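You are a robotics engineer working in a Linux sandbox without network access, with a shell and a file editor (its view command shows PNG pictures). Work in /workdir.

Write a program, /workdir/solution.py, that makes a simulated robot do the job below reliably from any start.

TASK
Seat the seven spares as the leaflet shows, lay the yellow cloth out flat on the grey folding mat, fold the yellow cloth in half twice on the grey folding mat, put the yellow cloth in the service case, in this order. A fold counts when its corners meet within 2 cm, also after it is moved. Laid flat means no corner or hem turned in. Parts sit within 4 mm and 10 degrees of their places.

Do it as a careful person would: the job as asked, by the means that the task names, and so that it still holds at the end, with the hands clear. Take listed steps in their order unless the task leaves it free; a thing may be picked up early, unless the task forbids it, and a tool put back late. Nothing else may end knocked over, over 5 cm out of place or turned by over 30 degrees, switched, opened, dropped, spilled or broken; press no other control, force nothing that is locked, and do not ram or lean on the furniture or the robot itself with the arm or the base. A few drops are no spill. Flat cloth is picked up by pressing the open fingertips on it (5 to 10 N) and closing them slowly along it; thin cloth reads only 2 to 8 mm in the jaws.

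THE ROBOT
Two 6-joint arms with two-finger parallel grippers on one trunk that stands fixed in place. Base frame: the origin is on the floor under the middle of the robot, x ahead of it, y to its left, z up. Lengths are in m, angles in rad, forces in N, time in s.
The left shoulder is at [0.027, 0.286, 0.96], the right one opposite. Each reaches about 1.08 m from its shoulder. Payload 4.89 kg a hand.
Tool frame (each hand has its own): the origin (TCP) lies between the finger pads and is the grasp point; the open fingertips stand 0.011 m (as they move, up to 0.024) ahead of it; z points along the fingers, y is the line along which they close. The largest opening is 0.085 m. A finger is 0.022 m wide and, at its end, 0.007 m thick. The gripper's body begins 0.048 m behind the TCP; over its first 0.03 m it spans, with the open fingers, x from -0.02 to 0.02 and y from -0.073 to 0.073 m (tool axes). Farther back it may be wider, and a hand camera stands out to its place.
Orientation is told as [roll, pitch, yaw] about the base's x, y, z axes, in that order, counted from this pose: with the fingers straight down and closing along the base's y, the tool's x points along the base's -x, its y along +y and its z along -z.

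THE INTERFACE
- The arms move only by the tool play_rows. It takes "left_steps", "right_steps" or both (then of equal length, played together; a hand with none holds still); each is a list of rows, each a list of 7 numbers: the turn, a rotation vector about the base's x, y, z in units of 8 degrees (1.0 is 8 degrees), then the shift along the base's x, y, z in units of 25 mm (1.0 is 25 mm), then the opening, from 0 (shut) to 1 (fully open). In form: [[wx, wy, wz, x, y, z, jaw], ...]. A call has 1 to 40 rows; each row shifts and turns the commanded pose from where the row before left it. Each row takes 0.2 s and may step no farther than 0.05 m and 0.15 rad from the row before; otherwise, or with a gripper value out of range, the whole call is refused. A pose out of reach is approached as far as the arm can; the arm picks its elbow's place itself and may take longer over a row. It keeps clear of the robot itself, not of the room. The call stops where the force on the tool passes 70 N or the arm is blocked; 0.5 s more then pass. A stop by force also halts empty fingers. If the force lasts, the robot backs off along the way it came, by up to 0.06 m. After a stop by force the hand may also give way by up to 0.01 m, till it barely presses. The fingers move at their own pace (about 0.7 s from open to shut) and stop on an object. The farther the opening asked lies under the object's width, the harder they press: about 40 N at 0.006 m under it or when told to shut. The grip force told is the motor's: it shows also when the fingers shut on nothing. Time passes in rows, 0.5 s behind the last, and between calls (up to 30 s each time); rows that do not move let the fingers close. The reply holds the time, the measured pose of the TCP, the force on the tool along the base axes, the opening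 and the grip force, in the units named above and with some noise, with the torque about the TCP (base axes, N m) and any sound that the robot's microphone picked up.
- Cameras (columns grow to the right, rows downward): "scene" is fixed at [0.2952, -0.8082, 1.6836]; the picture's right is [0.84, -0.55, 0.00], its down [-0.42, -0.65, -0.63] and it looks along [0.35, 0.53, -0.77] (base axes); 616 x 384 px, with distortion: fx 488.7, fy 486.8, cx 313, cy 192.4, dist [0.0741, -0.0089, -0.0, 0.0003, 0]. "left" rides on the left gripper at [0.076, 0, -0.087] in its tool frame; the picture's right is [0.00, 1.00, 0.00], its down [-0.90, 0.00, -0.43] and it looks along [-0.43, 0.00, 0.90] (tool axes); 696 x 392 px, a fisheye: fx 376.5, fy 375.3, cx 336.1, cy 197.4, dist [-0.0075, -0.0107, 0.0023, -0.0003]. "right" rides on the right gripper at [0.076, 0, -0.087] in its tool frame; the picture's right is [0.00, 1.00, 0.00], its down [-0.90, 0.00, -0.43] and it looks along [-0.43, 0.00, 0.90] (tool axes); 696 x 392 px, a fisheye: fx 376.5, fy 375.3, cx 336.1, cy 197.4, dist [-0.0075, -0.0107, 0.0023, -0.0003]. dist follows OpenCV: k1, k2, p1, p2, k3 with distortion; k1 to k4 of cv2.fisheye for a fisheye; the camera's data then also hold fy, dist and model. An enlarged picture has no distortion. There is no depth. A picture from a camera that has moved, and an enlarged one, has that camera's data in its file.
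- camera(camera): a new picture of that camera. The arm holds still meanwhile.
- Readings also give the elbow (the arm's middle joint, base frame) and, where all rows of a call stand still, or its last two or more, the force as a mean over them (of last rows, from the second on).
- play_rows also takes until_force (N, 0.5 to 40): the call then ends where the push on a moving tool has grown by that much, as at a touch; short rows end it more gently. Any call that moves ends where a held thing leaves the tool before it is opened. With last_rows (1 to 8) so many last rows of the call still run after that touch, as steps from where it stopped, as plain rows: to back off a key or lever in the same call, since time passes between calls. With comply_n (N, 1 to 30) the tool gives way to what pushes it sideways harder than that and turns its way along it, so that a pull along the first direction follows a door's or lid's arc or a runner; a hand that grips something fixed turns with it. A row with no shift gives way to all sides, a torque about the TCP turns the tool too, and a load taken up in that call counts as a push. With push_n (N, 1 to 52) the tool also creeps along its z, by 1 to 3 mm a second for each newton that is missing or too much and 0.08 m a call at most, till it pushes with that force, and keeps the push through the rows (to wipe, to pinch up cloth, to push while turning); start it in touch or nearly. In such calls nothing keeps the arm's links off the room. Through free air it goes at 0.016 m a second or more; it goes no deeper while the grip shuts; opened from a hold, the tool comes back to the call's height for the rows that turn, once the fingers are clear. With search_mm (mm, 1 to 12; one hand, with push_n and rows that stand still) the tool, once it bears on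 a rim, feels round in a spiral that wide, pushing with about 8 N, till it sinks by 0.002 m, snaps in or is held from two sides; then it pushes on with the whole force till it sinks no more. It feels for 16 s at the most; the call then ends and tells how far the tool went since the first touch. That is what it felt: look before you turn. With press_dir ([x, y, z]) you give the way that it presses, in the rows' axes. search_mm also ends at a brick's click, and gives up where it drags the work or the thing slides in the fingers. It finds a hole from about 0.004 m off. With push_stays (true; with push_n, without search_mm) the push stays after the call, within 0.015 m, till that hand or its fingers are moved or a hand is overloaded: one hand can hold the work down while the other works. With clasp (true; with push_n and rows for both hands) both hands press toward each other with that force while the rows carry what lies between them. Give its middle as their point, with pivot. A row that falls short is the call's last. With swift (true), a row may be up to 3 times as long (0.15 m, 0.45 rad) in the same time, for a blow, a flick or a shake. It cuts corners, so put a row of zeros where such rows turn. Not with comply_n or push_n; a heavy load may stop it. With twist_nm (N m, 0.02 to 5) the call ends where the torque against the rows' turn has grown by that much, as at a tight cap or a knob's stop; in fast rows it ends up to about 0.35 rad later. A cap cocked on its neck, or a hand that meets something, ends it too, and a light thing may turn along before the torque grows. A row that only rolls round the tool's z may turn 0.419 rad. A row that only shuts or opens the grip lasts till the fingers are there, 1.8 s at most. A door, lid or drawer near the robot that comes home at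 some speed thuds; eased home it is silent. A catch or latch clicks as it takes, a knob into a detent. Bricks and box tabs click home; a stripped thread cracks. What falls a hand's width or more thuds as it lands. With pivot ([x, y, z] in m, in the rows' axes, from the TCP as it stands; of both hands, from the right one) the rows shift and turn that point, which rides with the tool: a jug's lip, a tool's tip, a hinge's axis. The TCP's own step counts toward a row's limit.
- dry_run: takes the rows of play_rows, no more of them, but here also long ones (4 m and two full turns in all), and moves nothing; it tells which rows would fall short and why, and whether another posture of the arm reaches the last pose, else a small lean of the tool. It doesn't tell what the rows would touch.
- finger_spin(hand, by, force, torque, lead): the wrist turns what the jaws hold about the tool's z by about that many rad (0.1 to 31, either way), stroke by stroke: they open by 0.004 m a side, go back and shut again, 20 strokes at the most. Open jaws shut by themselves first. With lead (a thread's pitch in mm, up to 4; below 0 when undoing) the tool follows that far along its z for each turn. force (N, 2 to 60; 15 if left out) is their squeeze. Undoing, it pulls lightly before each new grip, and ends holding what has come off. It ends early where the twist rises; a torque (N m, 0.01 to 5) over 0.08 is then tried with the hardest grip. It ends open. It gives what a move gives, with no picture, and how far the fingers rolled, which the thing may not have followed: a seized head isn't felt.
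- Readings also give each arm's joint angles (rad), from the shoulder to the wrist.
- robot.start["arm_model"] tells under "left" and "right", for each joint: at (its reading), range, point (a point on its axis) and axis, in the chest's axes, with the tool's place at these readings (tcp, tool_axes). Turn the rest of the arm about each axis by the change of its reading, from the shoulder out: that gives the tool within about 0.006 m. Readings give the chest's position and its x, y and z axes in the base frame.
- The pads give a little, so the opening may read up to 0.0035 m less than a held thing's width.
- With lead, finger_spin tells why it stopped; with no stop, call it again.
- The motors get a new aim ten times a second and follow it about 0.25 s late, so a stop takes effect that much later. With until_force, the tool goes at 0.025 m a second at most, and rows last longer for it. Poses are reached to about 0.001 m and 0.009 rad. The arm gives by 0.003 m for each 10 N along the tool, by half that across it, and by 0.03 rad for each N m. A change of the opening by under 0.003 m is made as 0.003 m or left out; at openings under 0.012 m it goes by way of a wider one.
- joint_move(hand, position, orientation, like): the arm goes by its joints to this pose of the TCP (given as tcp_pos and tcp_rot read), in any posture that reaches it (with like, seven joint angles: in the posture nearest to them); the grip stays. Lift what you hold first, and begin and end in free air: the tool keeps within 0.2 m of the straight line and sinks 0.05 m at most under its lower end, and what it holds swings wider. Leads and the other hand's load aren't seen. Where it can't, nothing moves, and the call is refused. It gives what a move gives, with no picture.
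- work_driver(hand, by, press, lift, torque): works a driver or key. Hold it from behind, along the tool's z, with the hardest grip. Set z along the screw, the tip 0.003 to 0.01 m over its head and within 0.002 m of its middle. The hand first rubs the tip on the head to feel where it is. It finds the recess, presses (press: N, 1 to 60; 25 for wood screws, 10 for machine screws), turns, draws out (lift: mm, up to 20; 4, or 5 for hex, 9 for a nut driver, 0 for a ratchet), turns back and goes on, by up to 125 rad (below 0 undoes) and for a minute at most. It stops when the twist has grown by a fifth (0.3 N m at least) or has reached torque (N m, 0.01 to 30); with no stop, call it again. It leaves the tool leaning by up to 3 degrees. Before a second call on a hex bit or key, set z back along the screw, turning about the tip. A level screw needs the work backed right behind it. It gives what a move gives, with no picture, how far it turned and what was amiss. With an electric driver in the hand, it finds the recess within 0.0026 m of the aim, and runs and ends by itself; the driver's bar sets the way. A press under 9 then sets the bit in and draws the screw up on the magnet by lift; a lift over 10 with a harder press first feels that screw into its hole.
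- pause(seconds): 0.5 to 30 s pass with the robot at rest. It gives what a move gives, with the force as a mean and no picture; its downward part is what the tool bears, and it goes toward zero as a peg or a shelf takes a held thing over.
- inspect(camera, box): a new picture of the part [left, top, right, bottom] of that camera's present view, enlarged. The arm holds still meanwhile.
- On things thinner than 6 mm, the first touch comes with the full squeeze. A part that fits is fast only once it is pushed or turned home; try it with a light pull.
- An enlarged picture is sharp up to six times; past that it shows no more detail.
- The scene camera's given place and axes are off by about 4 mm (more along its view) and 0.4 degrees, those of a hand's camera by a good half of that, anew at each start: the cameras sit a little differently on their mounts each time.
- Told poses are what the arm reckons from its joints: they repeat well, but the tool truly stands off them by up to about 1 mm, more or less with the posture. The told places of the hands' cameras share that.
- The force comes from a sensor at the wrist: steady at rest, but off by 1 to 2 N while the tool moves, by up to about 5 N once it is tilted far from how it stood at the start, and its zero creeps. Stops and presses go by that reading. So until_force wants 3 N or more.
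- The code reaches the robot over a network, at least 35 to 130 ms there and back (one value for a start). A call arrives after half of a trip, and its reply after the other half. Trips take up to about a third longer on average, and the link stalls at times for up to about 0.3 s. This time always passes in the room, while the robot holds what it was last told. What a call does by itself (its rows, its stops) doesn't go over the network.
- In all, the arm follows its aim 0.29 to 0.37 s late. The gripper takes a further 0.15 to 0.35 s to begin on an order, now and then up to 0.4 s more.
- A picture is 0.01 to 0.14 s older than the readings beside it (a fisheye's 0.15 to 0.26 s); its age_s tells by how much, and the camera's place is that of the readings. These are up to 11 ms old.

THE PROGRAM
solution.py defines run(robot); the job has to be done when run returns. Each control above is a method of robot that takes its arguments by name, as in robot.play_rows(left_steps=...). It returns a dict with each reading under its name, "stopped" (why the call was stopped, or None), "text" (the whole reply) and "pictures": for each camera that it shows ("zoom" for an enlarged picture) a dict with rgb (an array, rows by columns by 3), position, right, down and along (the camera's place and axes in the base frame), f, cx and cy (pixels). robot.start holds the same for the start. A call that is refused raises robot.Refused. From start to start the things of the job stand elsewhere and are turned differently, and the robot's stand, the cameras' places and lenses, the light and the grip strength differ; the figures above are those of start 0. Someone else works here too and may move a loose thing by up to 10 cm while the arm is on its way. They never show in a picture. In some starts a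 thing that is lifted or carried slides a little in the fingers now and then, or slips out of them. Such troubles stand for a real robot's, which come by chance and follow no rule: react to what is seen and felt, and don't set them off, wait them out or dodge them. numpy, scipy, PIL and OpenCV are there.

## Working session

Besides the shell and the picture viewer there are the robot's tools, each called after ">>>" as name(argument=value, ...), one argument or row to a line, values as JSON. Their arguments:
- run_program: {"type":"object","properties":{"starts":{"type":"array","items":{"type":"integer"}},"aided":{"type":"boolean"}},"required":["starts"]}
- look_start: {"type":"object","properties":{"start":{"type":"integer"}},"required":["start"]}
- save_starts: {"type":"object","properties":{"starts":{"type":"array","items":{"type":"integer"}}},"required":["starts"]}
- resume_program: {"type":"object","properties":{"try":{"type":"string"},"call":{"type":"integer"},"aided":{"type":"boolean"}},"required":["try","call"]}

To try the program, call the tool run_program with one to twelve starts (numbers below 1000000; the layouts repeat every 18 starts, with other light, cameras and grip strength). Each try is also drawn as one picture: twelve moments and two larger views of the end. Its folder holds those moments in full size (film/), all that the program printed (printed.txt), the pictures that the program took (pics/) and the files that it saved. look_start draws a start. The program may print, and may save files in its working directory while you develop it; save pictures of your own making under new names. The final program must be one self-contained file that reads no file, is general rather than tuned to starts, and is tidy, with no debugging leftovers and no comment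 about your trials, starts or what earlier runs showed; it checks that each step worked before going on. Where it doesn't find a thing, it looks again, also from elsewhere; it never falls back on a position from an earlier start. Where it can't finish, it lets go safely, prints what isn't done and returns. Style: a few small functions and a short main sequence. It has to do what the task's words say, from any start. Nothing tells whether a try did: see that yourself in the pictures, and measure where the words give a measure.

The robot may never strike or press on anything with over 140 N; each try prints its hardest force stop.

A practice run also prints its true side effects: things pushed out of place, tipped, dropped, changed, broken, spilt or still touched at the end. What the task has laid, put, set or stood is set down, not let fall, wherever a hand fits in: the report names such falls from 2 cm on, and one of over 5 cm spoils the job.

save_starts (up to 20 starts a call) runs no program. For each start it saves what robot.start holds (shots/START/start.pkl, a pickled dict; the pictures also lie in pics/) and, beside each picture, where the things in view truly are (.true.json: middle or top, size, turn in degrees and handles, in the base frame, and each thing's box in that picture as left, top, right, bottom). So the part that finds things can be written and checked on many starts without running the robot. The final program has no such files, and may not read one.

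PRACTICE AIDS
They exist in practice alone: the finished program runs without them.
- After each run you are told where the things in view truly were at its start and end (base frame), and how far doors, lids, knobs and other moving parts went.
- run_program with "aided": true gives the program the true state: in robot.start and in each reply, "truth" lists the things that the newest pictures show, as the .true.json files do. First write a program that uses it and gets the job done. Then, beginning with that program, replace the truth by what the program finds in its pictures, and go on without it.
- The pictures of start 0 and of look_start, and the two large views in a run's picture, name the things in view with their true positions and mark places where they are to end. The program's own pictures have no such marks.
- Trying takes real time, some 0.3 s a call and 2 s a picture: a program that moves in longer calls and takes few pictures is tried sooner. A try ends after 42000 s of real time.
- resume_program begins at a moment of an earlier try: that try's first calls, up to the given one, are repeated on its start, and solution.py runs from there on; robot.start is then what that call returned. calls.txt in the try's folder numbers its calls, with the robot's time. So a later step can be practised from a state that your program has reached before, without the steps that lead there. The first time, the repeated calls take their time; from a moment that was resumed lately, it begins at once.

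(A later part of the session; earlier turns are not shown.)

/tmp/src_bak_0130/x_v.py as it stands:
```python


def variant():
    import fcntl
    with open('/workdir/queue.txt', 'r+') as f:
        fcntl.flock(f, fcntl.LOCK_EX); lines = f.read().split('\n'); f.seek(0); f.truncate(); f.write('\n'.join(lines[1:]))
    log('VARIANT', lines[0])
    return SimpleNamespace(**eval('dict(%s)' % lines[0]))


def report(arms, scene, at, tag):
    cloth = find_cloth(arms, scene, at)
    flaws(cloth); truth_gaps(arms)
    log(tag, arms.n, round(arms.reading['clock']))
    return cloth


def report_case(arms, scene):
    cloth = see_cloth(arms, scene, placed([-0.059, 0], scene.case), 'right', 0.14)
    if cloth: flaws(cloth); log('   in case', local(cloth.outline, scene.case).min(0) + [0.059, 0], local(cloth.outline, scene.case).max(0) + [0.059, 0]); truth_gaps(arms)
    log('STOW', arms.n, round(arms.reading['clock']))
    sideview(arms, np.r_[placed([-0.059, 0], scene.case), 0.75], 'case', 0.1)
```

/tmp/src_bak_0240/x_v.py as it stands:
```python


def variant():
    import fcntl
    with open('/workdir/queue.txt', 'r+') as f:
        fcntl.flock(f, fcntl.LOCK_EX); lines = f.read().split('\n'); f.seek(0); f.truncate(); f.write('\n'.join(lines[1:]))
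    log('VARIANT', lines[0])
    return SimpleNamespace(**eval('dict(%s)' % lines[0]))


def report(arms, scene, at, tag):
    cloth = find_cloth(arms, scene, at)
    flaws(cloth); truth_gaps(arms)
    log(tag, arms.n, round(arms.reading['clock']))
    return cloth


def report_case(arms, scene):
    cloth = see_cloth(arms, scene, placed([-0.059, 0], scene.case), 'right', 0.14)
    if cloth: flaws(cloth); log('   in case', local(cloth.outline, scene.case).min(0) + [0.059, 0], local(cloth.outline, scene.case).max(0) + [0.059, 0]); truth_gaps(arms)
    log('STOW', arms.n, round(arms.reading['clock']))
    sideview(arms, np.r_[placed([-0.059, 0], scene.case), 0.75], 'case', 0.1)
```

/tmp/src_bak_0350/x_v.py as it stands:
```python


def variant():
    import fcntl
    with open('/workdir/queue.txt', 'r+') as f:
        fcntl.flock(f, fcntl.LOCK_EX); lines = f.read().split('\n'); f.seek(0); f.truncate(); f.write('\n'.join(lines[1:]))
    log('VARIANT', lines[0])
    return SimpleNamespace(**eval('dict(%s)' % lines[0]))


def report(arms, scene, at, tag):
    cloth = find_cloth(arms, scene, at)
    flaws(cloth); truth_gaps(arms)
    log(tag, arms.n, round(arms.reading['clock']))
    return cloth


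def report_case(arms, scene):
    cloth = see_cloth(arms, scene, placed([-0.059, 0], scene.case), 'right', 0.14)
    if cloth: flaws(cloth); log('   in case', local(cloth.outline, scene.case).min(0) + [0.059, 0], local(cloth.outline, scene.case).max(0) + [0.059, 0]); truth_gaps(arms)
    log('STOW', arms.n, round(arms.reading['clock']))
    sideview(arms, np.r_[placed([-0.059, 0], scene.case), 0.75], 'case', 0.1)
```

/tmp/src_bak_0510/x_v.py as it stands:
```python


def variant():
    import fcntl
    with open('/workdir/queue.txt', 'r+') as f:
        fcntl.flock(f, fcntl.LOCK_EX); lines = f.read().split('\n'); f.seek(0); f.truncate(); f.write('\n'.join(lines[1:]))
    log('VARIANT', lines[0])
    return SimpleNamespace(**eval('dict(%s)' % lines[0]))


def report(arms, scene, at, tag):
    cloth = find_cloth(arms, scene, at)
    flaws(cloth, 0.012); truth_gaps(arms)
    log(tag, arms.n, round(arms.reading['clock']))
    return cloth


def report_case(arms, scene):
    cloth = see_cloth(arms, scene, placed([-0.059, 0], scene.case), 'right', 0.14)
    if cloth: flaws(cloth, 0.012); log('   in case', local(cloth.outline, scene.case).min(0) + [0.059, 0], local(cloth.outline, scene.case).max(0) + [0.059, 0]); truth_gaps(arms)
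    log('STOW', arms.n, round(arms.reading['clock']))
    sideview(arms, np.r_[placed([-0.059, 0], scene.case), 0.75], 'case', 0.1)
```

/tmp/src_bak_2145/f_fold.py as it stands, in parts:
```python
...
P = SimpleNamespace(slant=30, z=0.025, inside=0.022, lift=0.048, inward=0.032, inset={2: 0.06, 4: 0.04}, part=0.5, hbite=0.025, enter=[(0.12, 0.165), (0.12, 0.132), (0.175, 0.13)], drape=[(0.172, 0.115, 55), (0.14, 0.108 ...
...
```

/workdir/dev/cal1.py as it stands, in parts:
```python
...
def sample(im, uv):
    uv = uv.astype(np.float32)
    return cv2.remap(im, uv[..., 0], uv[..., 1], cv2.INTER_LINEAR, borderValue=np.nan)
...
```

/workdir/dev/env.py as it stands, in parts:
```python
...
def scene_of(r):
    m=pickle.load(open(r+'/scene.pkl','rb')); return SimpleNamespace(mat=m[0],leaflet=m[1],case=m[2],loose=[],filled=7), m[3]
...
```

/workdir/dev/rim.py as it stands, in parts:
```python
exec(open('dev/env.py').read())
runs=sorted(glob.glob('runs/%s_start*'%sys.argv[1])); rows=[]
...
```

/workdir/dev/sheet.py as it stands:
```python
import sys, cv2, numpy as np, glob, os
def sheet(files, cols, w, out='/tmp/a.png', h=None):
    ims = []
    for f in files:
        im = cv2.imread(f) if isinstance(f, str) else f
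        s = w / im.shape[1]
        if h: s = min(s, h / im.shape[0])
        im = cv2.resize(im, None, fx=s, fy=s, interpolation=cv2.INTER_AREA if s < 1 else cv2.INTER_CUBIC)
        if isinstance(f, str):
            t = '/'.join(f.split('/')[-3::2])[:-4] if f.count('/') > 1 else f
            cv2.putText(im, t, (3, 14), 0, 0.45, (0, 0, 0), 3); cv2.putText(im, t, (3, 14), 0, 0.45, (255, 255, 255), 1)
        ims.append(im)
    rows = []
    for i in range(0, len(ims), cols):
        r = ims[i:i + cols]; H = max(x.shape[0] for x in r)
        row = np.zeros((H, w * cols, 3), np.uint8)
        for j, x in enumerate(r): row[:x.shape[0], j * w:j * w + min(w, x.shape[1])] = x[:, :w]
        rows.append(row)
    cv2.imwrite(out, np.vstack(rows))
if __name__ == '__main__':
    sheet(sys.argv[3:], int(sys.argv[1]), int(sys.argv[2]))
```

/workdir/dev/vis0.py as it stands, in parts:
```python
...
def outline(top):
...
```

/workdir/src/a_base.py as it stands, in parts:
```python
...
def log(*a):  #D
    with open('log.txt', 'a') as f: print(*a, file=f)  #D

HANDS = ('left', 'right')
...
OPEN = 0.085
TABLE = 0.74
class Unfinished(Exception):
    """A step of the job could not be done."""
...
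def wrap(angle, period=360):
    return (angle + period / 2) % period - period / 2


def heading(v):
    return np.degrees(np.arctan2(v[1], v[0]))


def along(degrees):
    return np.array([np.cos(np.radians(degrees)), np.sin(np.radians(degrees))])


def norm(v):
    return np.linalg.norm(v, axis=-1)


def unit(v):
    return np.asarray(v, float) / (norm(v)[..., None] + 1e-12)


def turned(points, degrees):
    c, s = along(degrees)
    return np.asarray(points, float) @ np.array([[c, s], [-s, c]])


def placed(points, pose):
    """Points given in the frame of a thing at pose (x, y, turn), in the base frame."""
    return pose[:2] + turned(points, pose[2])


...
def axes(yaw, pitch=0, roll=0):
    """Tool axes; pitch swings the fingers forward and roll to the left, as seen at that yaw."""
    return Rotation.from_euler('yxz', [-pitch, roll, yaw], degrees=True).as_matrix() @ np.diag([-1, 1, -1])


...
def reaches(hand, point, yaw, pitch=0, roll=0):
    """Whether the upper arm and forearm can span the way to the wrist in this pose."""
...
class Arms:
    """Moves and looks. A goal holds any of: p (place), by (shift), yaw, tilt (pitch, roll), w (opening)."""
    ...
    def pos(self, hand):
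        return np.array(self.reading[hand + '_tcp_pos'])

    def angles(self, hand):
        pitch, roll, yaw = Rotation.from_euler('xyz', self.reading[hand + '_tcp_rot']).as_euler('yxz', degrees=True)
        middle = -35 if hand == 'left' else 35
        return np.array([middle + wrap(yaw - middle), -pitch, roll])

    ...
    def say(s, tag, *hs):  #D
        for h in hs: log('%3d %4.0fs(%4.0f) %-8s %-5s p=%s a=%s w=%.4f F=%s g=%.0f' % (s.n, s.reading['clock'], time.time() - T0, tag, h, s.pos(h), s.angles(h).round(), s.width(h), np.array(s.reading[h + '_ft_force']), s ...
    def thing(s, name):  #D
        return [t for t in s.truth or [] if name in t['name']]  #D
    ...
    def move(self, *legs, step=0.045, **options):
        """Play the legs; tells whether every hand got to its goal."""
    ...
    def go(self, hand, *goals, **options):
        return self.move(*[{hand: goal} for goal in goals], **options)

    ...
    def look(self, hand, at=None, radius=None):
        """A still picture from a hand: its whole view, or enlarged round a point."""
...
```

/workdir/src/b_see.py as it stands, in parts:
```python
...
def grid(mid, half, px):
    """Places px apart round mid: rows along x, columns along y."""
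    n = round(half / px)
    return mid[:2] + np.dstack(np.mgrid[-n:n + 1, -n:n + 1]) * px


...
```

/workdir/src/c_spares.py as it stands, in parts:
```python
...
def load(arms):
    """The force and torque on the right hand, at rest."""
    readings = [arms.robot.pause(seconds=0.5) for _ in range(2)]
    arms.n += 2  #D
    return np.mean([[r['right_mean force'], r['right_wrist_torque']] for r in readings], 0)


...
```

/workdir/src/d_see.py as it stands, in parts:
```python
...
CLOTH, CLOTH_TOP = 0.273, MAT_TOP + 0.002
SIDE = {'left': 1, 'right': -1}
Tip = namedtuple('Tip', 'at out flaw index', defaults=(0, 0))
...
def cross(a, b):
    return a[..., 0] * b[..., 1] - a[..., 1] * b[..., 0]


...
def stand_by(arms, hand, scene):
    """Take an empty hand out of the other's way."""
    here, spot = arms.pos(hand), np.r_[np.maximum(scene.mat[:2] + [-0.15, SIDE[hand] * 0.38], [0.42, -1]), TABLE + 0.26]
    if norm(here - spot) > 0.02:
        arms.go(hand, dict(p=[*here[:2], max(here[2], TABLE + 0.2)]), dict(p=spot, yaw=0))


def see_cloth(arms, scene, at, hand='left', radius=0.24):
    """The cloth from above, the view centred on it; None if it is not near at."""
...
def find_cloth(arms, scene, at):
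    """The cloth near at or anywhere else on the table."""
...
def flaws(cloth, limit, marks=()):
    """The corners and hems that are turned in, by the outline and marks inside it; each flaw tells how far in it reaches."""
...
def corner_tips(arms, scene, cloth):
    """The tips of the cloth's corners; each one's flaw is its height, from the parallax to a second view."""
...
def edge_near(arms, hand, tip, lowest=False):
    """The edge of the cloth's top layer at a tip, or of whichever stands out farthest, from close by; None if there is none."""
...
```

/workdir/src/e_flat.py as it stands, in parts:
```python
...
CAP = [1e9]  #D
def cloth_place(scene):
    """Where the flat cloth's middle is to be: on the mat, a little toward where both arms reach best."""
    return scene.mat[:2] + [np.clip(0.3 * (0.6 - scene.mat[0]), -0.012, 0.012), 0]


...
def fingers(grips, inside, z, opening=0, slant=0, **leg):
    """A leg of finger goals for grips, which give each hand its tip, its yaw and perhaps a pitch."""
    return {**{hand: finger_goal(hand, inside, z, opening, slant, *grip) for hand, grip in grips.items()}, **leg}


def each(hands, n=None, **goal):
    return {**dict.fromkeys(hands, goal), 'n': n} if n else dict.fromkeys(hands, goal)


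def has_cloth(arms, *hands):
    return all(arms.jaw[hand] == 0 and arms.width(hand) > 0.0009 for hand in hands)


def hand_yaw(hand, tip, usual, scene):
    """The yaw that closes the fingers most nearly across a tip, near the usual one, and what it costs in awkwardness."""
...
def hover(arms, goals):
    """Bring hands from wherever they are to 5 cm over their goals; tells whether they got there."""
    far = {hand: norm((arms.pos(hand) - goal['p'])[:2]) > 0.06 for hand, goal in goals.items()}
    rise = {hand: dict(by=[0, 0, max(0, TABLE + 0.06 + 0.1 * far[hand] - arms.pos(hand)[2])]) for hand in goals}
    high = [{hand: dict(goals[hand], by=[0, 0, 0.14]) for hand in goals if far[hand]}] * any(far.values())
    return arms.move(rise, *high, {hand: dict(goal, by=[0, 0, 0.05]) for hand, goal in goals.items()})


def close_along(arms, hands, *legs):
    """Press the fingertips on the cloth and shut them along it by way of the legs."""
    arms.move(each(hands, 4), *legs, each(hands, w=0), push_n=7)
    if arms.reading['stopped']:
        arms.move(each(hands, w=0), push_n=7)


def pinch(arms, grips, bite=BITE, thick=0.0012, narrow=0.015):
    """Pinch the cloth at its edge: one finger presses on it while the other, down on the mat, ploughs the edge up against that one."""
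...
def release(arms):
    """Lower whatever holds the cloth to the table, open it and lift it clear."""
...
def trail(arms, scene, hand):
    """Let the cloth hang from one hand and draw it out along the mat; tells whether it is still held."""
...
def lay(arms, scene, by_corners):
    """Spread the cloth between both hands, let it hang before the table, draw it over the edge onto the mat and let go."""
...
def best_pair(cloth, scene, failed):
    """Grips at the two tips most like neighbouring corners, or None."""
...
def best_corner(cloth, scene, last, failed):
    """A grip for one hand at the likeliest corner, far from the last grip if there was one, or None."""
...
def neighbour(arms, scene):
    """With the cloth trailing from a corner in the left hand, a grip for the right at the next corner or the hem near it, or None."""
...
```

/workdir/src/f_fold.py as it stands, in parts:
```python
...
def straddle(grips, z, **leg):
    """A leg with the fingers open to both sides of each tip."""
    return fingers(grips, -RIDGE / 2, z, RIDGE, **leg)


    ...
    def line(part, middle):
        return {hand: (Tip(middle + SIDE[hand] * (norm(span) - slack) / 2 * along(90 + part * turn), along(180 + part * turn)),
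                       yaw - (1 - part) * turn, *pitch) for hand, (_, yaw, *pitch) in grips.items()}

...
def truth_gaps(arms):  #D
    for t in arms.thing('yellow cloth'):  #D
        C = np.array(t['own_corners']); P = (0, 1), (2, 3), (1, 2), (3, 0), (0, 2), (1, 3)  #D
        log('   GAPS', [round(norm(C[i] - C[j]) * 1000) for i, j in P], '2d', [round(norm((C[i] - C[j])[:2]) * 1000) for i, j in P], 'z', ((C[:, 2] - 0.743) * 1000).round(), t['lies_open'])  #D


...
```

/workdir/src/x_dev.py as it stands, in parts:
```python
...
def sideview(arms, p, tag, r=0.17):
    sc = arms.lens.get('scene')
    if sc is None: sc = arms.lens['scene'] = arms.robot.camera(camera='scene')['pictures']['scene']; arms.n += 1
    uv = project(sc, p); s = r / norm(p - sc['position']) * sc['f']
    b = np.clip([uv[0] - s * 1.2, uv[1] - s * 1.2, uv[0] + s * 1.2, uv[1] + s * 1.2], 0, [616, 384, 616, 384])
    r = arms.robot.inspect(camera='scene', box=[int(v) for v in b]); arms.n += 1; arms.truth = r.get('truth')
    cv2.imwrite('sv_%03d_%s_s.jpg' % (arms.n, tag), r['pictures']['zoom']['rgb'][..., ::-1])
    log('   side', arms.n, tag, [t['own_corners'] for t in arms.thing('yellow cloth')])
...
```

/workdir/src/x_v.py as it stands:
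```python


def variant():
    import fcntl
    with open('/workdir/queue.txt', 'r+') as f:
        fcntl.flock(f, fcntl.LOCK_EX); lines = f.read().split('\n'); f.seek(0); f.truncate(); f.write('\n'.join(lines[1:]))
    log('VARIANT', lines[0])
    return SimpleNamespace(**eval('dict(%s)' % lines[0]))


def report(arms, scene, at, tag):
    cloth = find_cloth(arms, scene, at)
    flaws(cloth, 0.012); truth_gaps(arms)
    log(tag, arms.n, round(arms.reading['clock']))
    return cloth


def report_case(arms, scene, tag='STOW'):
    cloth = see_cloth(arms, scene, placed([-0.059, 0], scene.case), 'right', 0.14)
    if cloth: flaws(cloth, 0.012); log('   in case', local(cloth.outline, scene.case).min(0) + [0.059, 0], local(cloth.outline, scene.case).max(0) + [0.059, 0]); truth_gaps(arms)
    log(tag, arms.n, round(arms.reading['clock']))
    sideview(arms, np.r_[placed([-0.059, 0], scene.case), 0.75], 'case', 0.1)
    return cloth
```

View /workdir/start0/pics/000_scene.png

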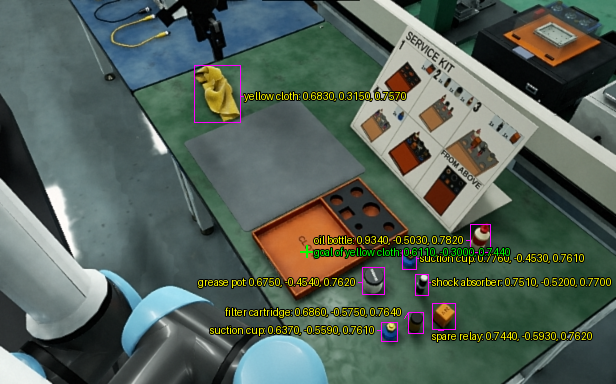

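```bash
cd /workdir; cat dev/env.py; sed -n 60,140p src/c_spares.py; sed -n 227,250p src/c_spares.py;  sed -n '/^def survey/,$p' src/c_spares.py; cat b.sh build.sh; python3 - <<'E'
exec(open('dev/env.py').read())
import glob,pickle
from sheet import sheet
ims=[]
for s in (72,73,74,77,85,89):
    sc=scene_of('runs/095_start%d'%s) if 0 else None
    mat=pickle.load(open('runs/095_start%d/scene.pkl'%s,'rb'))[0]
    f=sorted(glob.glob('runs/095_start%d/sv_*_left.pkl'%s))[4]
    pic,tr,mid=pickle.load(open(f,'rb'))
    im=np.nan_to_num(sample(pic,grid(mat[:2]-[0.16,0],0.15,0.0005),0.74)).astype(np.uint8)[...,::-1].copy()
    r=int((-0.218+0.16)/0.0005+300); cv2.line(im,(0,r),(40,r),(0,0,255),1); cv2.putText(im,'%d %s'%(s,mat.round(3)),(5,20),0,0.6,(255,255,255),2)
    ims.append(im)
sheet(ims,3,600)
E
```

```text
import sys, glob, pickle, json, re, cv2, numpy as np
sys.path.insert(0,'dev'); from sheet import sheet
_src=''.join(open('src/'+f).read() for f in ('a_base.py','b_see.py','c_spares.py','d_see.py')).replace("with open('log.txt', 'a') as f: print(*a, file=f)", 'pass')
exec(_src)
def scene_of(r):
    m=pickle.load(open(r+'/scene.pkl','rb')); return SimpleNamespace(mat=m[0],leaflet=m[1],case=m[2],loose=[],filled=7), m[3]
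def pic_of(r,n,mount):
    j=json.load(open(r+'/pics/%03d_zoom.json'%n)); p={k:np.array(v) if isinstance(v,list) else v for k,v in j.items()}
    p['rgb']=cv2.imread(r+'/pics/%03d_zoom.png'%n)[...,::-1]; return trued(p,mount)
def zooms(r): return sorted(int(x.split('/')[-1][:3]) for x in glob.glob(r+'/pics/*_zoom.json'))
           (0, stroke((-12, -200), (-12, 200)), 'pale', -0.7), (0, stroke((-12, -200), (-12, 200)), 'green', 0.5),
           *[(10, stroke((4, y - 8), (4, y + 8)), 'pale', 0.2 if abs(y) < 210 else -0.3) for y in (-220, -200, 200, 220)]]
MAT_TOP, CASE_FLOOR, FOAM_TOP = TABLE + 0.002, TABLE + 0.004, TABLE + 0.019
Spare = namedtuple('Spare', 'name pose state floor sure', defaults=('upright', TABLE, True))


def search(arms, hand, marks, name, near=None):
    """Find a large thing from high up, from elsewhere if the first view does not show it."""
    side = 1 if hand == 'left' else -1
    for x, y in (0.42, 0.25), (0.6, 0.2), (0.5, 0.45), (0.55, 0.02):
        arms.go(hand, dict(p=[x, side * y, TABLE + 0.46], yaw=0))
        mid, reach = (np.array([x + 0.2, side * y]), 0.45) if near is None else (near, 0.2)
        score, pose = locate([arms.look(hand)], marks, mid, reach, 0.003, range(-30, 31, 3))
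        log('   search', name, score, pose)  #D
        if score > 0.6:
            return pose
    raise Unfinished(f'the {name} was not found')


def find_mat(arms):
    """Find the mat and calibrate the left camera on its corners."""
    mat = search(arms, 'left', MAT, 'folding mat')
    pics = [arms.view('left', np.r_[mat[:2], MAT_TOP], 0.27, height, yaw, back=0.06)
            for height, yaw in ((0.36, 0), (0.36, 90), (0.22, 90), (0.22, -90), (0.36, -90))]
    _, mat = locate(pics, MAT[:1], mat, 0.015, 0.001, mat[2] + np.arange(-3, 3.1, 0.5))
    corners = [((2, np.vstack([stroke((-15 * a, 0), (-70 * a, 0)), stroke((0, -15 * b), (0, -70 * b))]), 'edge', 1),
                0.1775 * np.array([a, b])) for a in (1, -1) for b in (1, -1)]
    arms.mount['left'], mat = calibrate(pics, corners, mat, 0.0004)
    log('   mat', mat, [t['top'] for t in arms.thing('mat')])  #D
    return mat


def pocket(k, case):
    return np.r_[placed(np.divide(POCKETS[k][1], 1000), case), case[2]]


def foam_view(arms, case, height=0.17, yaw=0):
    return arms.view('right', np.r_[placed([0.094, 0], case), FOAM_TOP], 0.12, height, yaw, back=0)


def sight_case(pic, case, filled=0):
    """The case's pose from its rim and empty pockets, or None if they are not about where they were."""
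    marks = FOAM[filled:] + [(24, box(152, 96), 'edge', 1)]
    score, rough = locate([pic], marks, case, 0.03, 0.0008, case[2] + np.arange(-6, 6.1, 1))
    _, pose = locate([pic], marks, rough, 0.003, 0.00025, rough[2] + np.arange(-1.2, 1.3, 0.2))
    log('   case', round(score, 2), pose)  #D
    return pose if score > 0.4 else None


def find_case(arms, filled=0, case=None):
    """The case's pose; it is searched for if it is not where it last stood."""
    for yaw in 0, -90, 90, 0:
        rough = search(arms, 'right', CASE, 'service case') if case is None else case
        pic = foam_view(arms, rough, yaw=yaw) if FOAM[filled:] else arms.view('right', np.r_[rough[:2], FOAM_TOP], 0.2, 0.32, yaw)
        case = sight_case(pic, rough, filled)
        if case is not None:
            return case
    raise Unfinished('the pockets of the case were not found')


def calibrate_on_case(arms, case):
    pics = [foam_view(arms, case, height, yaw) for height, yaw in ((0.14, 0), (0.14, -90), (0.28, -90), (0.28, 90), (0.14, 90))]
    landmarks = [((19, shape, 'rim', 1), np.divide(spot, 1000)) for _, spot, shape in POCKETS]
    arms.mount['right'], case = calibrate(pics, landmarks, case, 0.0002)
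    return case


def floor_at(places, scene):
    """The height of what a spare would lie on."""
    x, y = np.moveaxis(local(places, scene.case), -1, 0)
    in_case, on_mat = (abs(x) < 0.152) & (abs(y) < 0.096), abs(local(places, scene.mat)).max(-1) < 0.178
    return np.select([in_case & (x > 0.035), in_case, on_mat], [FOAM_TOP, CASE_FLOOR, MAT_TOP], TABLE)


def off_limits(places, scene):
    """Where no loose spare can be: the leaflet, which has pictures of them, and the pockets already filled."""
    x, y = np.moveaxis(local(places, scene.leaflet), -1, 0)
    filled = [norm(places - pocket(k, scene.case)[:2]) < 0.012 for k in range(scene.filled)]
    return np.any([(x > -0.008) & (abs(y) < 0.228 + np.clip(x, 0, 0.06)), *filled], 0)


def obstacles(scene):
    """Points (x, y, z) on the case's walls, the leaflet and the other spares."""
    walls = [np.linspace((x, -0.094), (x, 0.094), 40) for x in (-0.15, 0.035, 0.15)]
    walls += [np.linspace((-0.15, y), (0.15, y), 60) for y in (-0.094, 0.094)]
    points = [(*at, TABLE + 0.024) for at in placed(np.vstack(walls), scene.case)]
    points += [(*placed([0.36 * z, y], scene.leaflet), TABLE + z) for z in (0.03, 0.08, 0.14) for y in np.linspace(-0.22, 0.22, 45)]
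    seated = [Spare(POCKETS[k][0], pocket(k, scene.case), floor=CASE_FLOOR) for k in range(scene.filled)]
    for name, pose, _, floor, _ in scene.loose + seated:
        radius, height = SPARES[name][:2]
        for r, z in (radius, min(height, 0.024 if name == 'cup' else 0.058)), (0.008, height):
            points += [(*pose[:2] + r * along(a), floor + z) for a in range(0, 360, 20)]
    return np.array(points)


def clearance(at, yaw, opening, tips, scene):
    """The least room round the open hand with its fingertips at height tips, up to 2 cm."""
    points = obstacles(scene)
    points = points[points[:, 2] > tips]
    x, y = abs(local(points, np.r_[at[:2], yaw])).T
    up = points[:, 2] - tips
    out = np.minimum(0.073, opening / 2 + np.interp(up, [0, 0.02, 0.04, 0.06], [0.008, 0.011, 0.026, 0.05]))
    return np.maximum(x - np.interp(up, [0.025, 0.04], [0.012, 0.02]), y - out).min(initial=0.02)


def survey(arms):
    """Find the mat, the leaflet and the case, and calibrate both hand cameras on them."""
    arms.move({hand: dict(by=[0, 0, TABLE + 0.46 - arms.pos(hand)[2]]) for hand in HANDS})
    arms.park('right')
    mat = find_mat(arms)
    arms.park('left')
    case = calibrate_on_case(arms, find_case(arms))
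    leaflet = search(arms, 'right', LEAFLET, 'leaflet', placed([0.36, 0.03], case))
    return SimpleNamespace(mat=mat, leaflet=leaflet, case=case, loose=[], filled=0)
#!/bin/bash
./build.sh a_base.py b_see.py c_spares.py d_see.py e_flat.py $( [ -f src/f_fold.py ] && echo f_fold.py ) x_dev.py state.py "$@"
#!/bin/bash
# usage: build.sh files...   (dev build);  FINAL=1 build.sh files...
cd /workdir/src
if [ -n "$FINAL" ]; then cat "$@" | grep -v '#D$' > ../solution.py; else cat "$@" > ../solution.py; fi
cd ..; python3 -c "import ast;ast.parse(open('solution.py').read())" && wc -l solution.py
```

View /tmp/a.png

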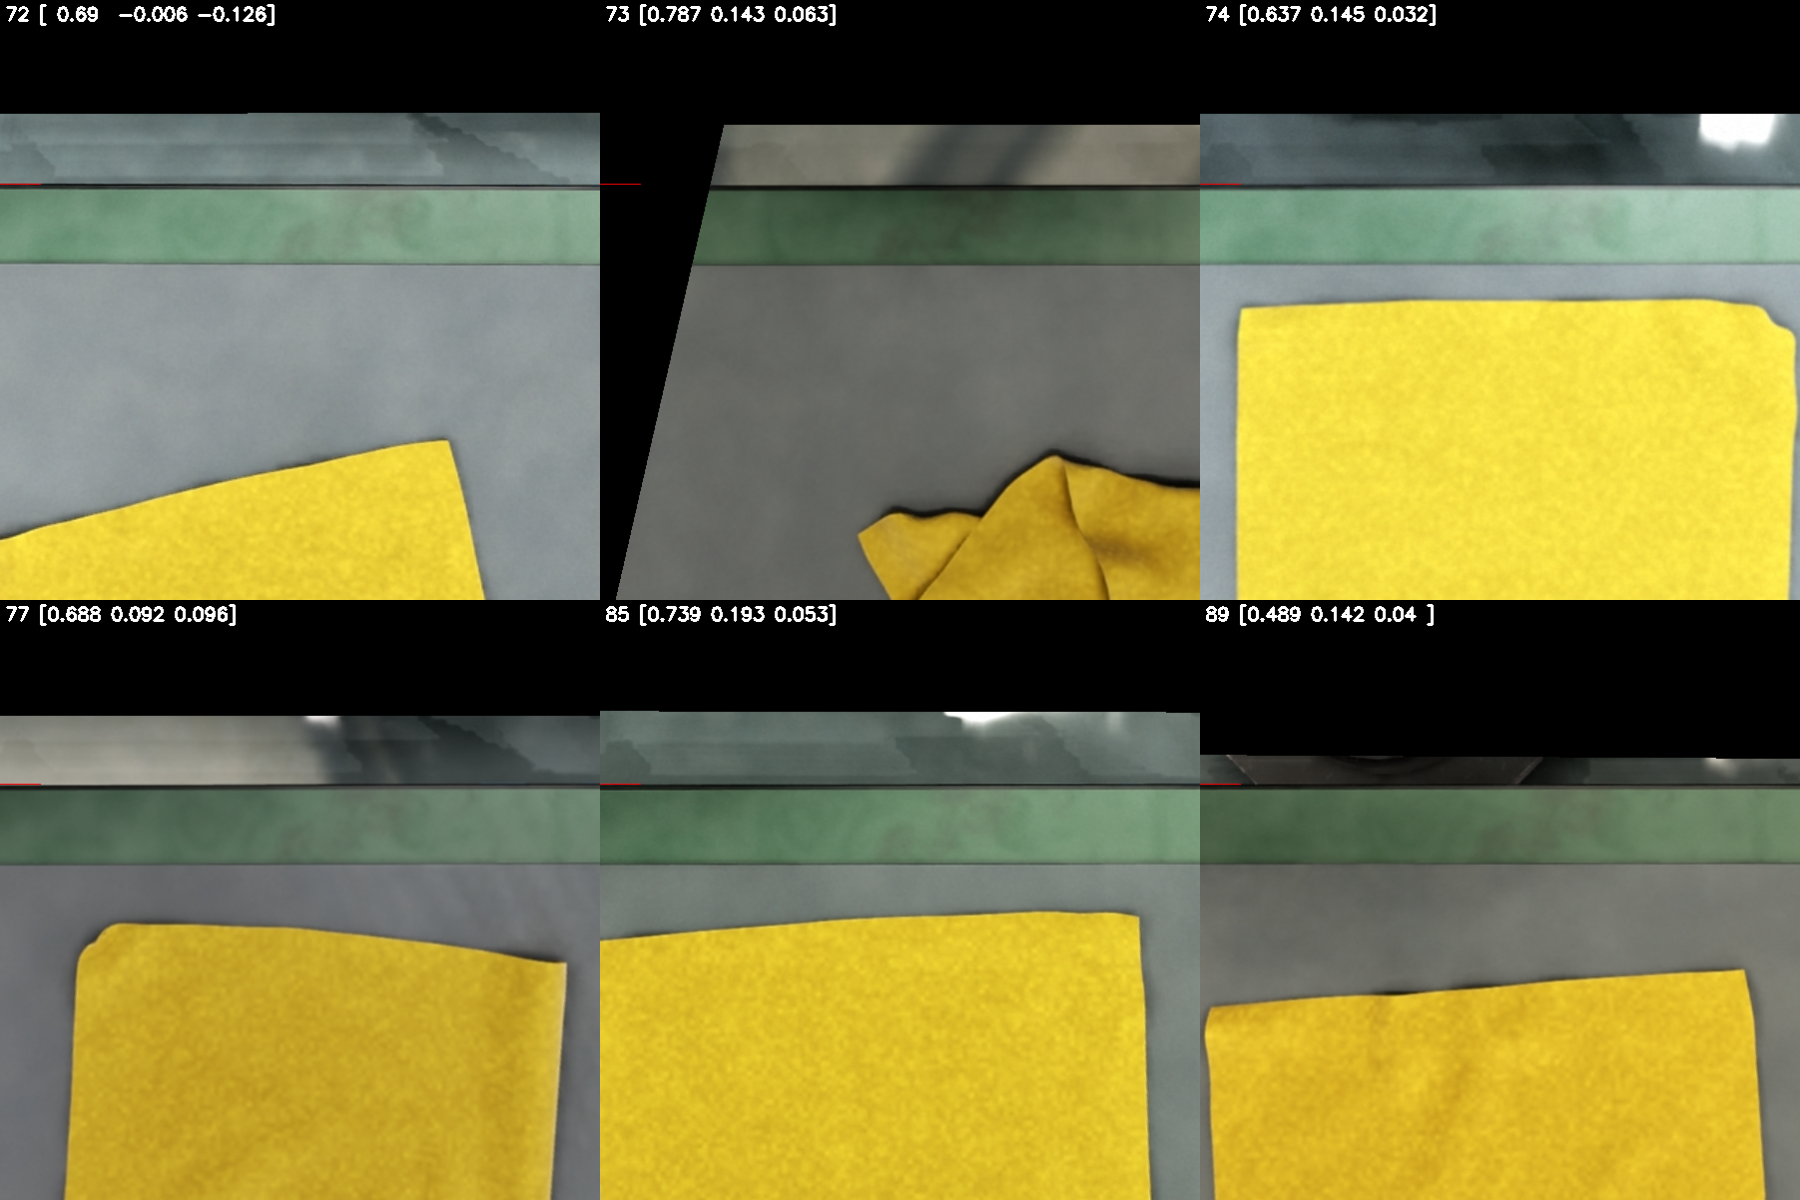

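```bash
cd /workdir; cp -r src /tmp/src_bak_0700; cat > src/m_e1.py <<'E'


OVERHANG = 0.033


def depth_in(cloth, at):
    return cv2.pointPolygonTest(np.float32(cloth.outline * 1000), tuple(float(v) for v in at * 1000), True) / 1000


def pluck(arms, grips):
    for _ in range(3):
        empty = {hand: grip for hand, grip in grips.items() if not has_cloth(arms, hand)}
        if not hover(arms, straddle(empty, 0.012)):
            return False
        arms.move(straddle(empty, 0.03))
        arms.move(straddle(empty, 0.003, step=0.005), until_force=5)
        close_along(arms, empty, each(empty, 7, w=0.014))
        arms.move(each(empty, 2, by=[0, 0, 0.02]))
        arms.say('plucked', *empty)
        if has_cloth(arms, *grips):
            return True
    return False


def slide_out(arms, scene, ends):
    span, middle = ends['left'] - ends['right'], (ends['left'] + ends['right']) / 2
    goal = np.array([scene.brink - P.hang, np.clip(middle[1], scene.mat[1] - 0.01, scene.mat[1] + 0.05)])

    def at(part, z, **leg):
        pose = np.r_[middle + part * (goal - middle), (1 - part) * (heading(span) - 90)]
        return fingers({hand: (Tip(placed([0.05, side * max(0.1, norm(span) / 2 - 0.03)], pose), along(pose[2] + 180)), pose[2] - 90 * side)
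                        for hand, side in SIDE.items()}, 0, z, 0.016, **leg)

    if not hover(arms, at(0, 0.004)):
        return None
    arms.move(at(0, 0.015, step=0.02), at(0, 0.004, n=3))
    arms.move(each(HANDS, 4), *[at(part, 0.004, step=0.015) for part in (1 / 3, 2 / 3, 1)], each(HANDS, 2), push_n=P.push)
    arms.say('slid', *HANDS)
    arms.move(each(HANDS, 3, by=[0, 0, 0.06]))
    return {hand: Tip(goal + [0, side * (norm(span) / 2 - 0.02)], along(180)) for hand, side in SIDE.items()}


def held_at(hand, x, y, z, slant, **goal):
    yaw, roll = -90 * SIDE[hand], slant * SIDE[hand]
    return dict(p=[x, y, TABLE + z] - 0.0245 * axes(yaw, 0, roll)[:, 2], yaw=yaw, tilt=(0, roll), **goal)


def take_faces(arms, scene, tips):
    for hand, tip in tips.items():
        seen = edge_near(arms, hand, tip, lowest=True)
        cv2.imwrite('sv_%03d_edge.jpg' % arms.n, arms.look(hand, np.r_[tip.at + [0.01, 0], CLOTH_TOP], 0.07)['rgb'][::-1, ::-1, ::-1])
        log('   want', tip.at, 'seen', seen and seen.at, [t['own_corners'] for t in arms.thing('yellow cloth')], [t['top'] for t in arms.thing('mat')])
        tips[hand] = seen or tip

    def both(x, z, slant=P.face, n=None, **goal):
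        return {**{hand: held_at(hand, tip.at[0] + P.hang + x, tip.at[1], z, slant, **goal) for hand, tip in tips.items()}, 'n': n}

    if not arms.move(both(-0.045, 0.07, w=0.06), both(-0.045, -0.008, w=0.06), step=0.025):
        return False
    arms.move(both(0.002, -0.008, w=0.06), step=0.012, until_force=8)
    arms.move(both(0.001, 0.011, n=7, w=0.012), both(0, 0.011, w=0), each(HANDS, 3))
    arms.say('faces', *HANDS)
    sideview(arms, np.r_[scene.brink, scene.mat[1], 0.76], 'faces', 0.17)
    arms.move(both(0.03, 0.1), step=0.02)
    arms.say('faces up', *HANDS)
    return has_cloth(arms, *HANDS)


def flip(arms, scene):
    edge, (x, y) = scene.brink, cloth_place(scene)
    width = arms.pos('left')[1] - arms.pos('right')[1]

    def both(x, z, slant=0):
        return {hand: held_at(hand, x, y + side * width / 2, z, slant) for hand, side in SIDE.items()}

    arms.move(both(edge + 0.08, 0.2, 25), both(edge + 0.08, 0.3, 0), step=0.035)
    width += 0.015
    arms.move(both(edge + 0.08, 0.3), step=0.005, until_force=3)
    arms.say('taut', *HANDS)
    width = arms.pos('left')[1] - arms.pos('right')[1] - 0.003
    if not has_cloth(arms, *HANDS):
        return
    arms.move(both(edge - 0.04, 0.29))
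    sideview(arms, np.r_[edge - 0.04, y, 0.9], 'hang', 0.2)
    arms.move(both(edge - 0.04, 0.12))
    arms.move(both(edge + 0.05, 0.08), step=0.04)
    end = x + CLOTH / 2 - 0.037
    slant = next((s for s in range(-P.back, 50) if all(reaches(h, g['p'] + [0, 0, 0.02], g['yaw'], *g['tilt']) for h, g in both(end, P.drop, s).items())), 50)
    log('   lay slant', slant, 'width %.3f' % width)
    arms.move(dict(both(end - 0.06, 0.06, slant), step=0.03), dict(both(end, P.drop, slant), step=0.015))
    arms.say('laid', *HANDS)
    arms.move(each(HANDS, w=OPEN), each(HANDS, 3), each(HANDS, 3, by=[0.015 * (slant < 0), 0, 0.04]))


def near_pair(cloth, scene):
    pairs = []
    for a, b in permutations(cloth.tips, 2):
        span = a.at - b.at
        if 0.2 < norm(span) < 0.3 and abs(wrap(heading(span) - 90)) < 50 and cross(span, cloth.outline.mean(0) - b.at) < 0:
            hem = np.roll(cloth.outline, -a.index, 0)[:(b.index - a.index) % len(cloth.outline)]
            bow = abs(cross(hem - b.at, unit(span))).max()
            cost = a.flaw + b.flaw + max(0, abs(norm(span) - CLOTH) - 0.005) / 0.015 + bow / 0.008
            pairs.append((cost, len(pairs), dict(left=a.at, right=b.at), bow))
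    log('   near pair', pairs and min(pairs))
    return min(pairs)[2] if pairs and min(pairs)[0] < 12 and min(pairs)[3] < 0.02 else None


def inner_grip(cloth, scene, last):
    grips = []
    for tip in cloth.tips:
        spot = tip._replace(at=tip.at - P.inset * tip.out)
        yaw, cost = hand_yaw('left', spot, 0, scene)
        cost += tip.flaw - sum(norm(tip.at - place) for place in last) / 0.02 + 9 * (depth_in(cloth, spot.at) < 0.02)
        cost += 5 * sum(norm(other.at - spot.at) < 0.06 and other.flaw < 2 for other in cloth.tips)
        grips.append((cost, len(grips), {'left': (spot, yaw)}))
    log('   inner', grips and min(grips))
    return min(grips)[2]


def trail2(arms, scene, hand):
    def at(y, z, roll=0):
        return dict(p=[scene.mat[0] - 0.03, scene.mat[1] + y, z], yaw=0, tilt=(0, roll))

    here = arms.pos(hand)
    arms.go(hand, dict(p=[*(here[:2] + at(-0.12, 0)['p'][:2]) / 2, TABLE + 0.36]), at(-0.13, TABLE + 0.41), step=0.04)
    if has_cloth(arms, hand):
        arms.go(hand, at(-0.03, TABLE + 0.33), at(0.2, TABLE + 0.08, -15), at(0.26, TABLE + 0.04, -25), step=0.035)
    arms.say('trailed', hand)
    return has_cloth(arms, hand)


def second_grip(arms, scene):
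    held = arms.pos('left')[:2]
    cloth = see_cloth(arms, scene, held - [0, 0.2], 'right')
    if cloth is None or norm(cloth.outline - held).max() < 0.27:
        return None
    reach = norm(cloth.outline - held)
    axis, ring = unit(cloth.outline[reach.argmax()] - held), np.flatnonzero(abs(reach - 0.205) < 0.015)
    offs = cross(axis, cloth.outline[ring] - held)
    widest = ring[abs(offs).argmax()]
    out = turned(axis, 90 * np.sign(offs[abs(offs).argmax()]))
    at = cloth.outline[widest] - 0.032 * out
    for tip in cloth.tips:
        if tip.flaw < 2 and norm(tip.at - at) < 0.07:
            at = tip.at - 0.07 * tip.out
    tip = Tip(at, turned(unit(at - held), 90))
    yaw, cost = hand_yaw('right', tip, heading(held - at), scene)
    log('   second', tip, yaw, cost, 'span %.3f' % norm(at - held))
    return {'right': (tip, yaw)} if cost < 4 else None


def lay2(arms, scene):
    start, span = (arms.pos('left') + arms.pos('right'))[:2] / 2, (arms.pos('left') - arms.pos('right'))[:2]
    yaws = dict(left=-90, right=90)
    width, turn = norm(span) - 0.01, wrap(heading(span) - 90)
    edge, (x, y) = scene.brink, cloth_place(scene)

    def both(x, z, y=y, skew=0):
        return {hand: dict(p=[*[x, y] + side * along(90 + skew) * width / 2, TABLE + z], yaw=yaws[hand], tilt=(15, 0)) for hand, side in SIDE.items()}

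    legs = []
    for part in 0.25, 0.5, 0.75, 1:
        at = start + part * ([edge + 0.1, y] - start)
        legs.append(both(at[0], min(0.34, 0.06 + 0.4 * part), at[1], (1 - part) * turn))
        for hand in HANDS:
            legs[-1][hand]['yaw'] += (1 - part) * (arms.angles(hand)[0] - yaws[hand])
            legs[-1][hand]['tilt'] = part * np.array([15, 0]) + (1 - part) * arms.angles(hand)[1:]
    arms.move(*legs, step=0.04)
    width += 0.1
    arms.move(both(edge + 0.1, 0.34), step=0.005, until_force=3)
    arms.say('taut', *HANDS)
    width = arms.pos('left')[1] - arms.pos('right')[1] - 0.005
    log('   span %.3f' % width)
    if has_cloth(arms, *HANDS):
        arms.move(both(edge - 0.04, 0.33), both(edge - 0.04, 0.14))
        arms.move(both(edge + 0.05, 0.09), step=0.04)
    arms.move(dict(both(edge + 0.2, 0.07), step=0.035), both(edge + 0.28, 0.05), step=0.02)
    arms.say('laid', *HANDS)


def flatten(arms, scene, at):
    last, flips = [], 0
    for _ in range(12):
        if arms.reading['clock'] > CAP[0]: break
        cloth = find_cloth(arms, scene, at)
        at = cloth_place(scene)
        if flips and cloth.area > 0.85:
            flaws(cloth, 0.012); corner_tips(arms, scene, cloth); log('FLIPPED', arms.n, round(arms.reading['clock'])); truth_gaps(arms)
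            if flips >= P.flips: return cloth
        ends = cloth.area > 0.45 and near_pair(cloth, scene)
        if ends:
            tips = slide_out(arms, scene, ends)
            if tips and take_faces(arms, scene, tips):
                flip(arms, scene); flips += 1
            last = []
        elif P.old:
            grips = cloth.area > 0.5 and best_pair(cloth, scene, []) or best_corner(cloth, scene, last, [])
            if len(grips) == 1:
                stand_by(arms, HANDS['left' in grips], scene)
            if pinch(arms, grips):
                if len(grips) == 2:
                    lay(arms, scene, True); last = []
                else:
                    last = [arms.pos(hand)[:2] for hand in grips if trail(arms, scene, hand)]
                    grips = has_cloth(arms, 'left') and neighbour(arms, scene)
                    if grips and pinch(arms, grips):
                        lay(arms, scene, True); last = []
        else:
            grips = inner_grip(cloth, scene, last)
            stand_by(arms, 'right', scene)
            if pluck(arms, grips) and trail2(arms, scene, 'left'):
                first, last = not last and cloth.area < 0.35, [arms.pos('left')[:2]]
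                grips = not first and second_grip(arms, scene)
                if grips and pluck(arms, grips):
                    lay2(arms, scene); last = []
        release(arms)
    raise Unfinished('the cloth could not be laid flat')


def quick_scene(arms):
    top = {t['name']: t.get('top') for t in arms.robot.start['truth']}
    mat = np.r_[top['grey folding mat'][:2], 0]; case = np.r_[np.add(top['case'][:2], [0.059, 0]), 0]
    arms.move({hand: dict(by=[0, 0, TABLE + 0.4 - arms.pos(hand)[2]]) for hand in HANDS})
    return SimpleNamespace(mat=mat, case=case, leaflet=np.r_[mat[0] + 0.18, case[1] + 0.03, 0], loose=[], filled=7, brink=mat[0] - 0.218)


def run(robot):
    arms = Arms(robot)
    try:
        vars(P).update(dict(old=0, flips=2, hang=0.033, face=45, push=5, back=30, drop=0.03, inset=0.085), **vars(variant())); CAP[0] = 260
        scene = quick_scene(arms)
        pickle.dump((scene.mat, scene.leaflet, scene.case, arms.mount), open('scene.pkl', 'wb'))
        flatten(arms, scene, placed([0, 0.28], scene.mat))
    except Unfinished as e:
        print('not done:', e); log('not done', e)
    except Exception:
        import traceback; log(traceback.format_exc()); print('BUG')
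E
./b.sh x_v.py m_e1.py; printf 'old=0\nold=1\nold=0\nold=1,drop=0.02\nold=0\nold=1,drop=0.045\nold=0\nold=1,back=0\n' > queue.txt; python3 - <<'E'
import json
for s in range(18):
    d=json.load(open('/workdir/shots/%d/pics/000_scene.true.json'%s)); d=d if isinstance(d,list) else d.get('things')
    print(s,[t['name'] for t in d if t['name'] in('case','grey folding mat','yellow cloth')], end='; ')
E
```

```text
1835 solution.py
0 ['yellow cloth', 'grey folding mat', 'case']; 1 ['yellow cloth', 'grey folding mat', 'case']; 2 ['yellow cloth', 'grey folding mat', 'case']; 3 ['yellow cloth', 'grey folding mat', 'case']; 4 ['yellow cloth', 'grey folding mat', 'case']; 5 ['yellow cloth', 'grey folding mat', 'case']; 6 ['yellow cloth', 'grey folding mat', 'case']; 7 ['yellow cloth', 'grey folding mat', 'case']; 8 ['yellow cloth', 'grey folding mat', 'case']; 9 ['yellow cloth', 'grey folding mat', 'case']; 10 ['yellow cloth', 'grey folding mat', 'case']; 11 ['yellow cloth', 'grey folding mat', 'case']; 12 ['yellow cloth', 'grey folding mat', 'case']; 13 ['yellow cloth', 'grey folding mat', 'case']; 14 ['yellow cloth', 'grey folding mat', 'case']; 15 ['yellow cloth', 'grey folding mat', 'case']; 16 ['yellow cloth', 'grey folding mat', 'case']; 17 ['yellow cloth', 'grey folding mat', 'case']; 
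```

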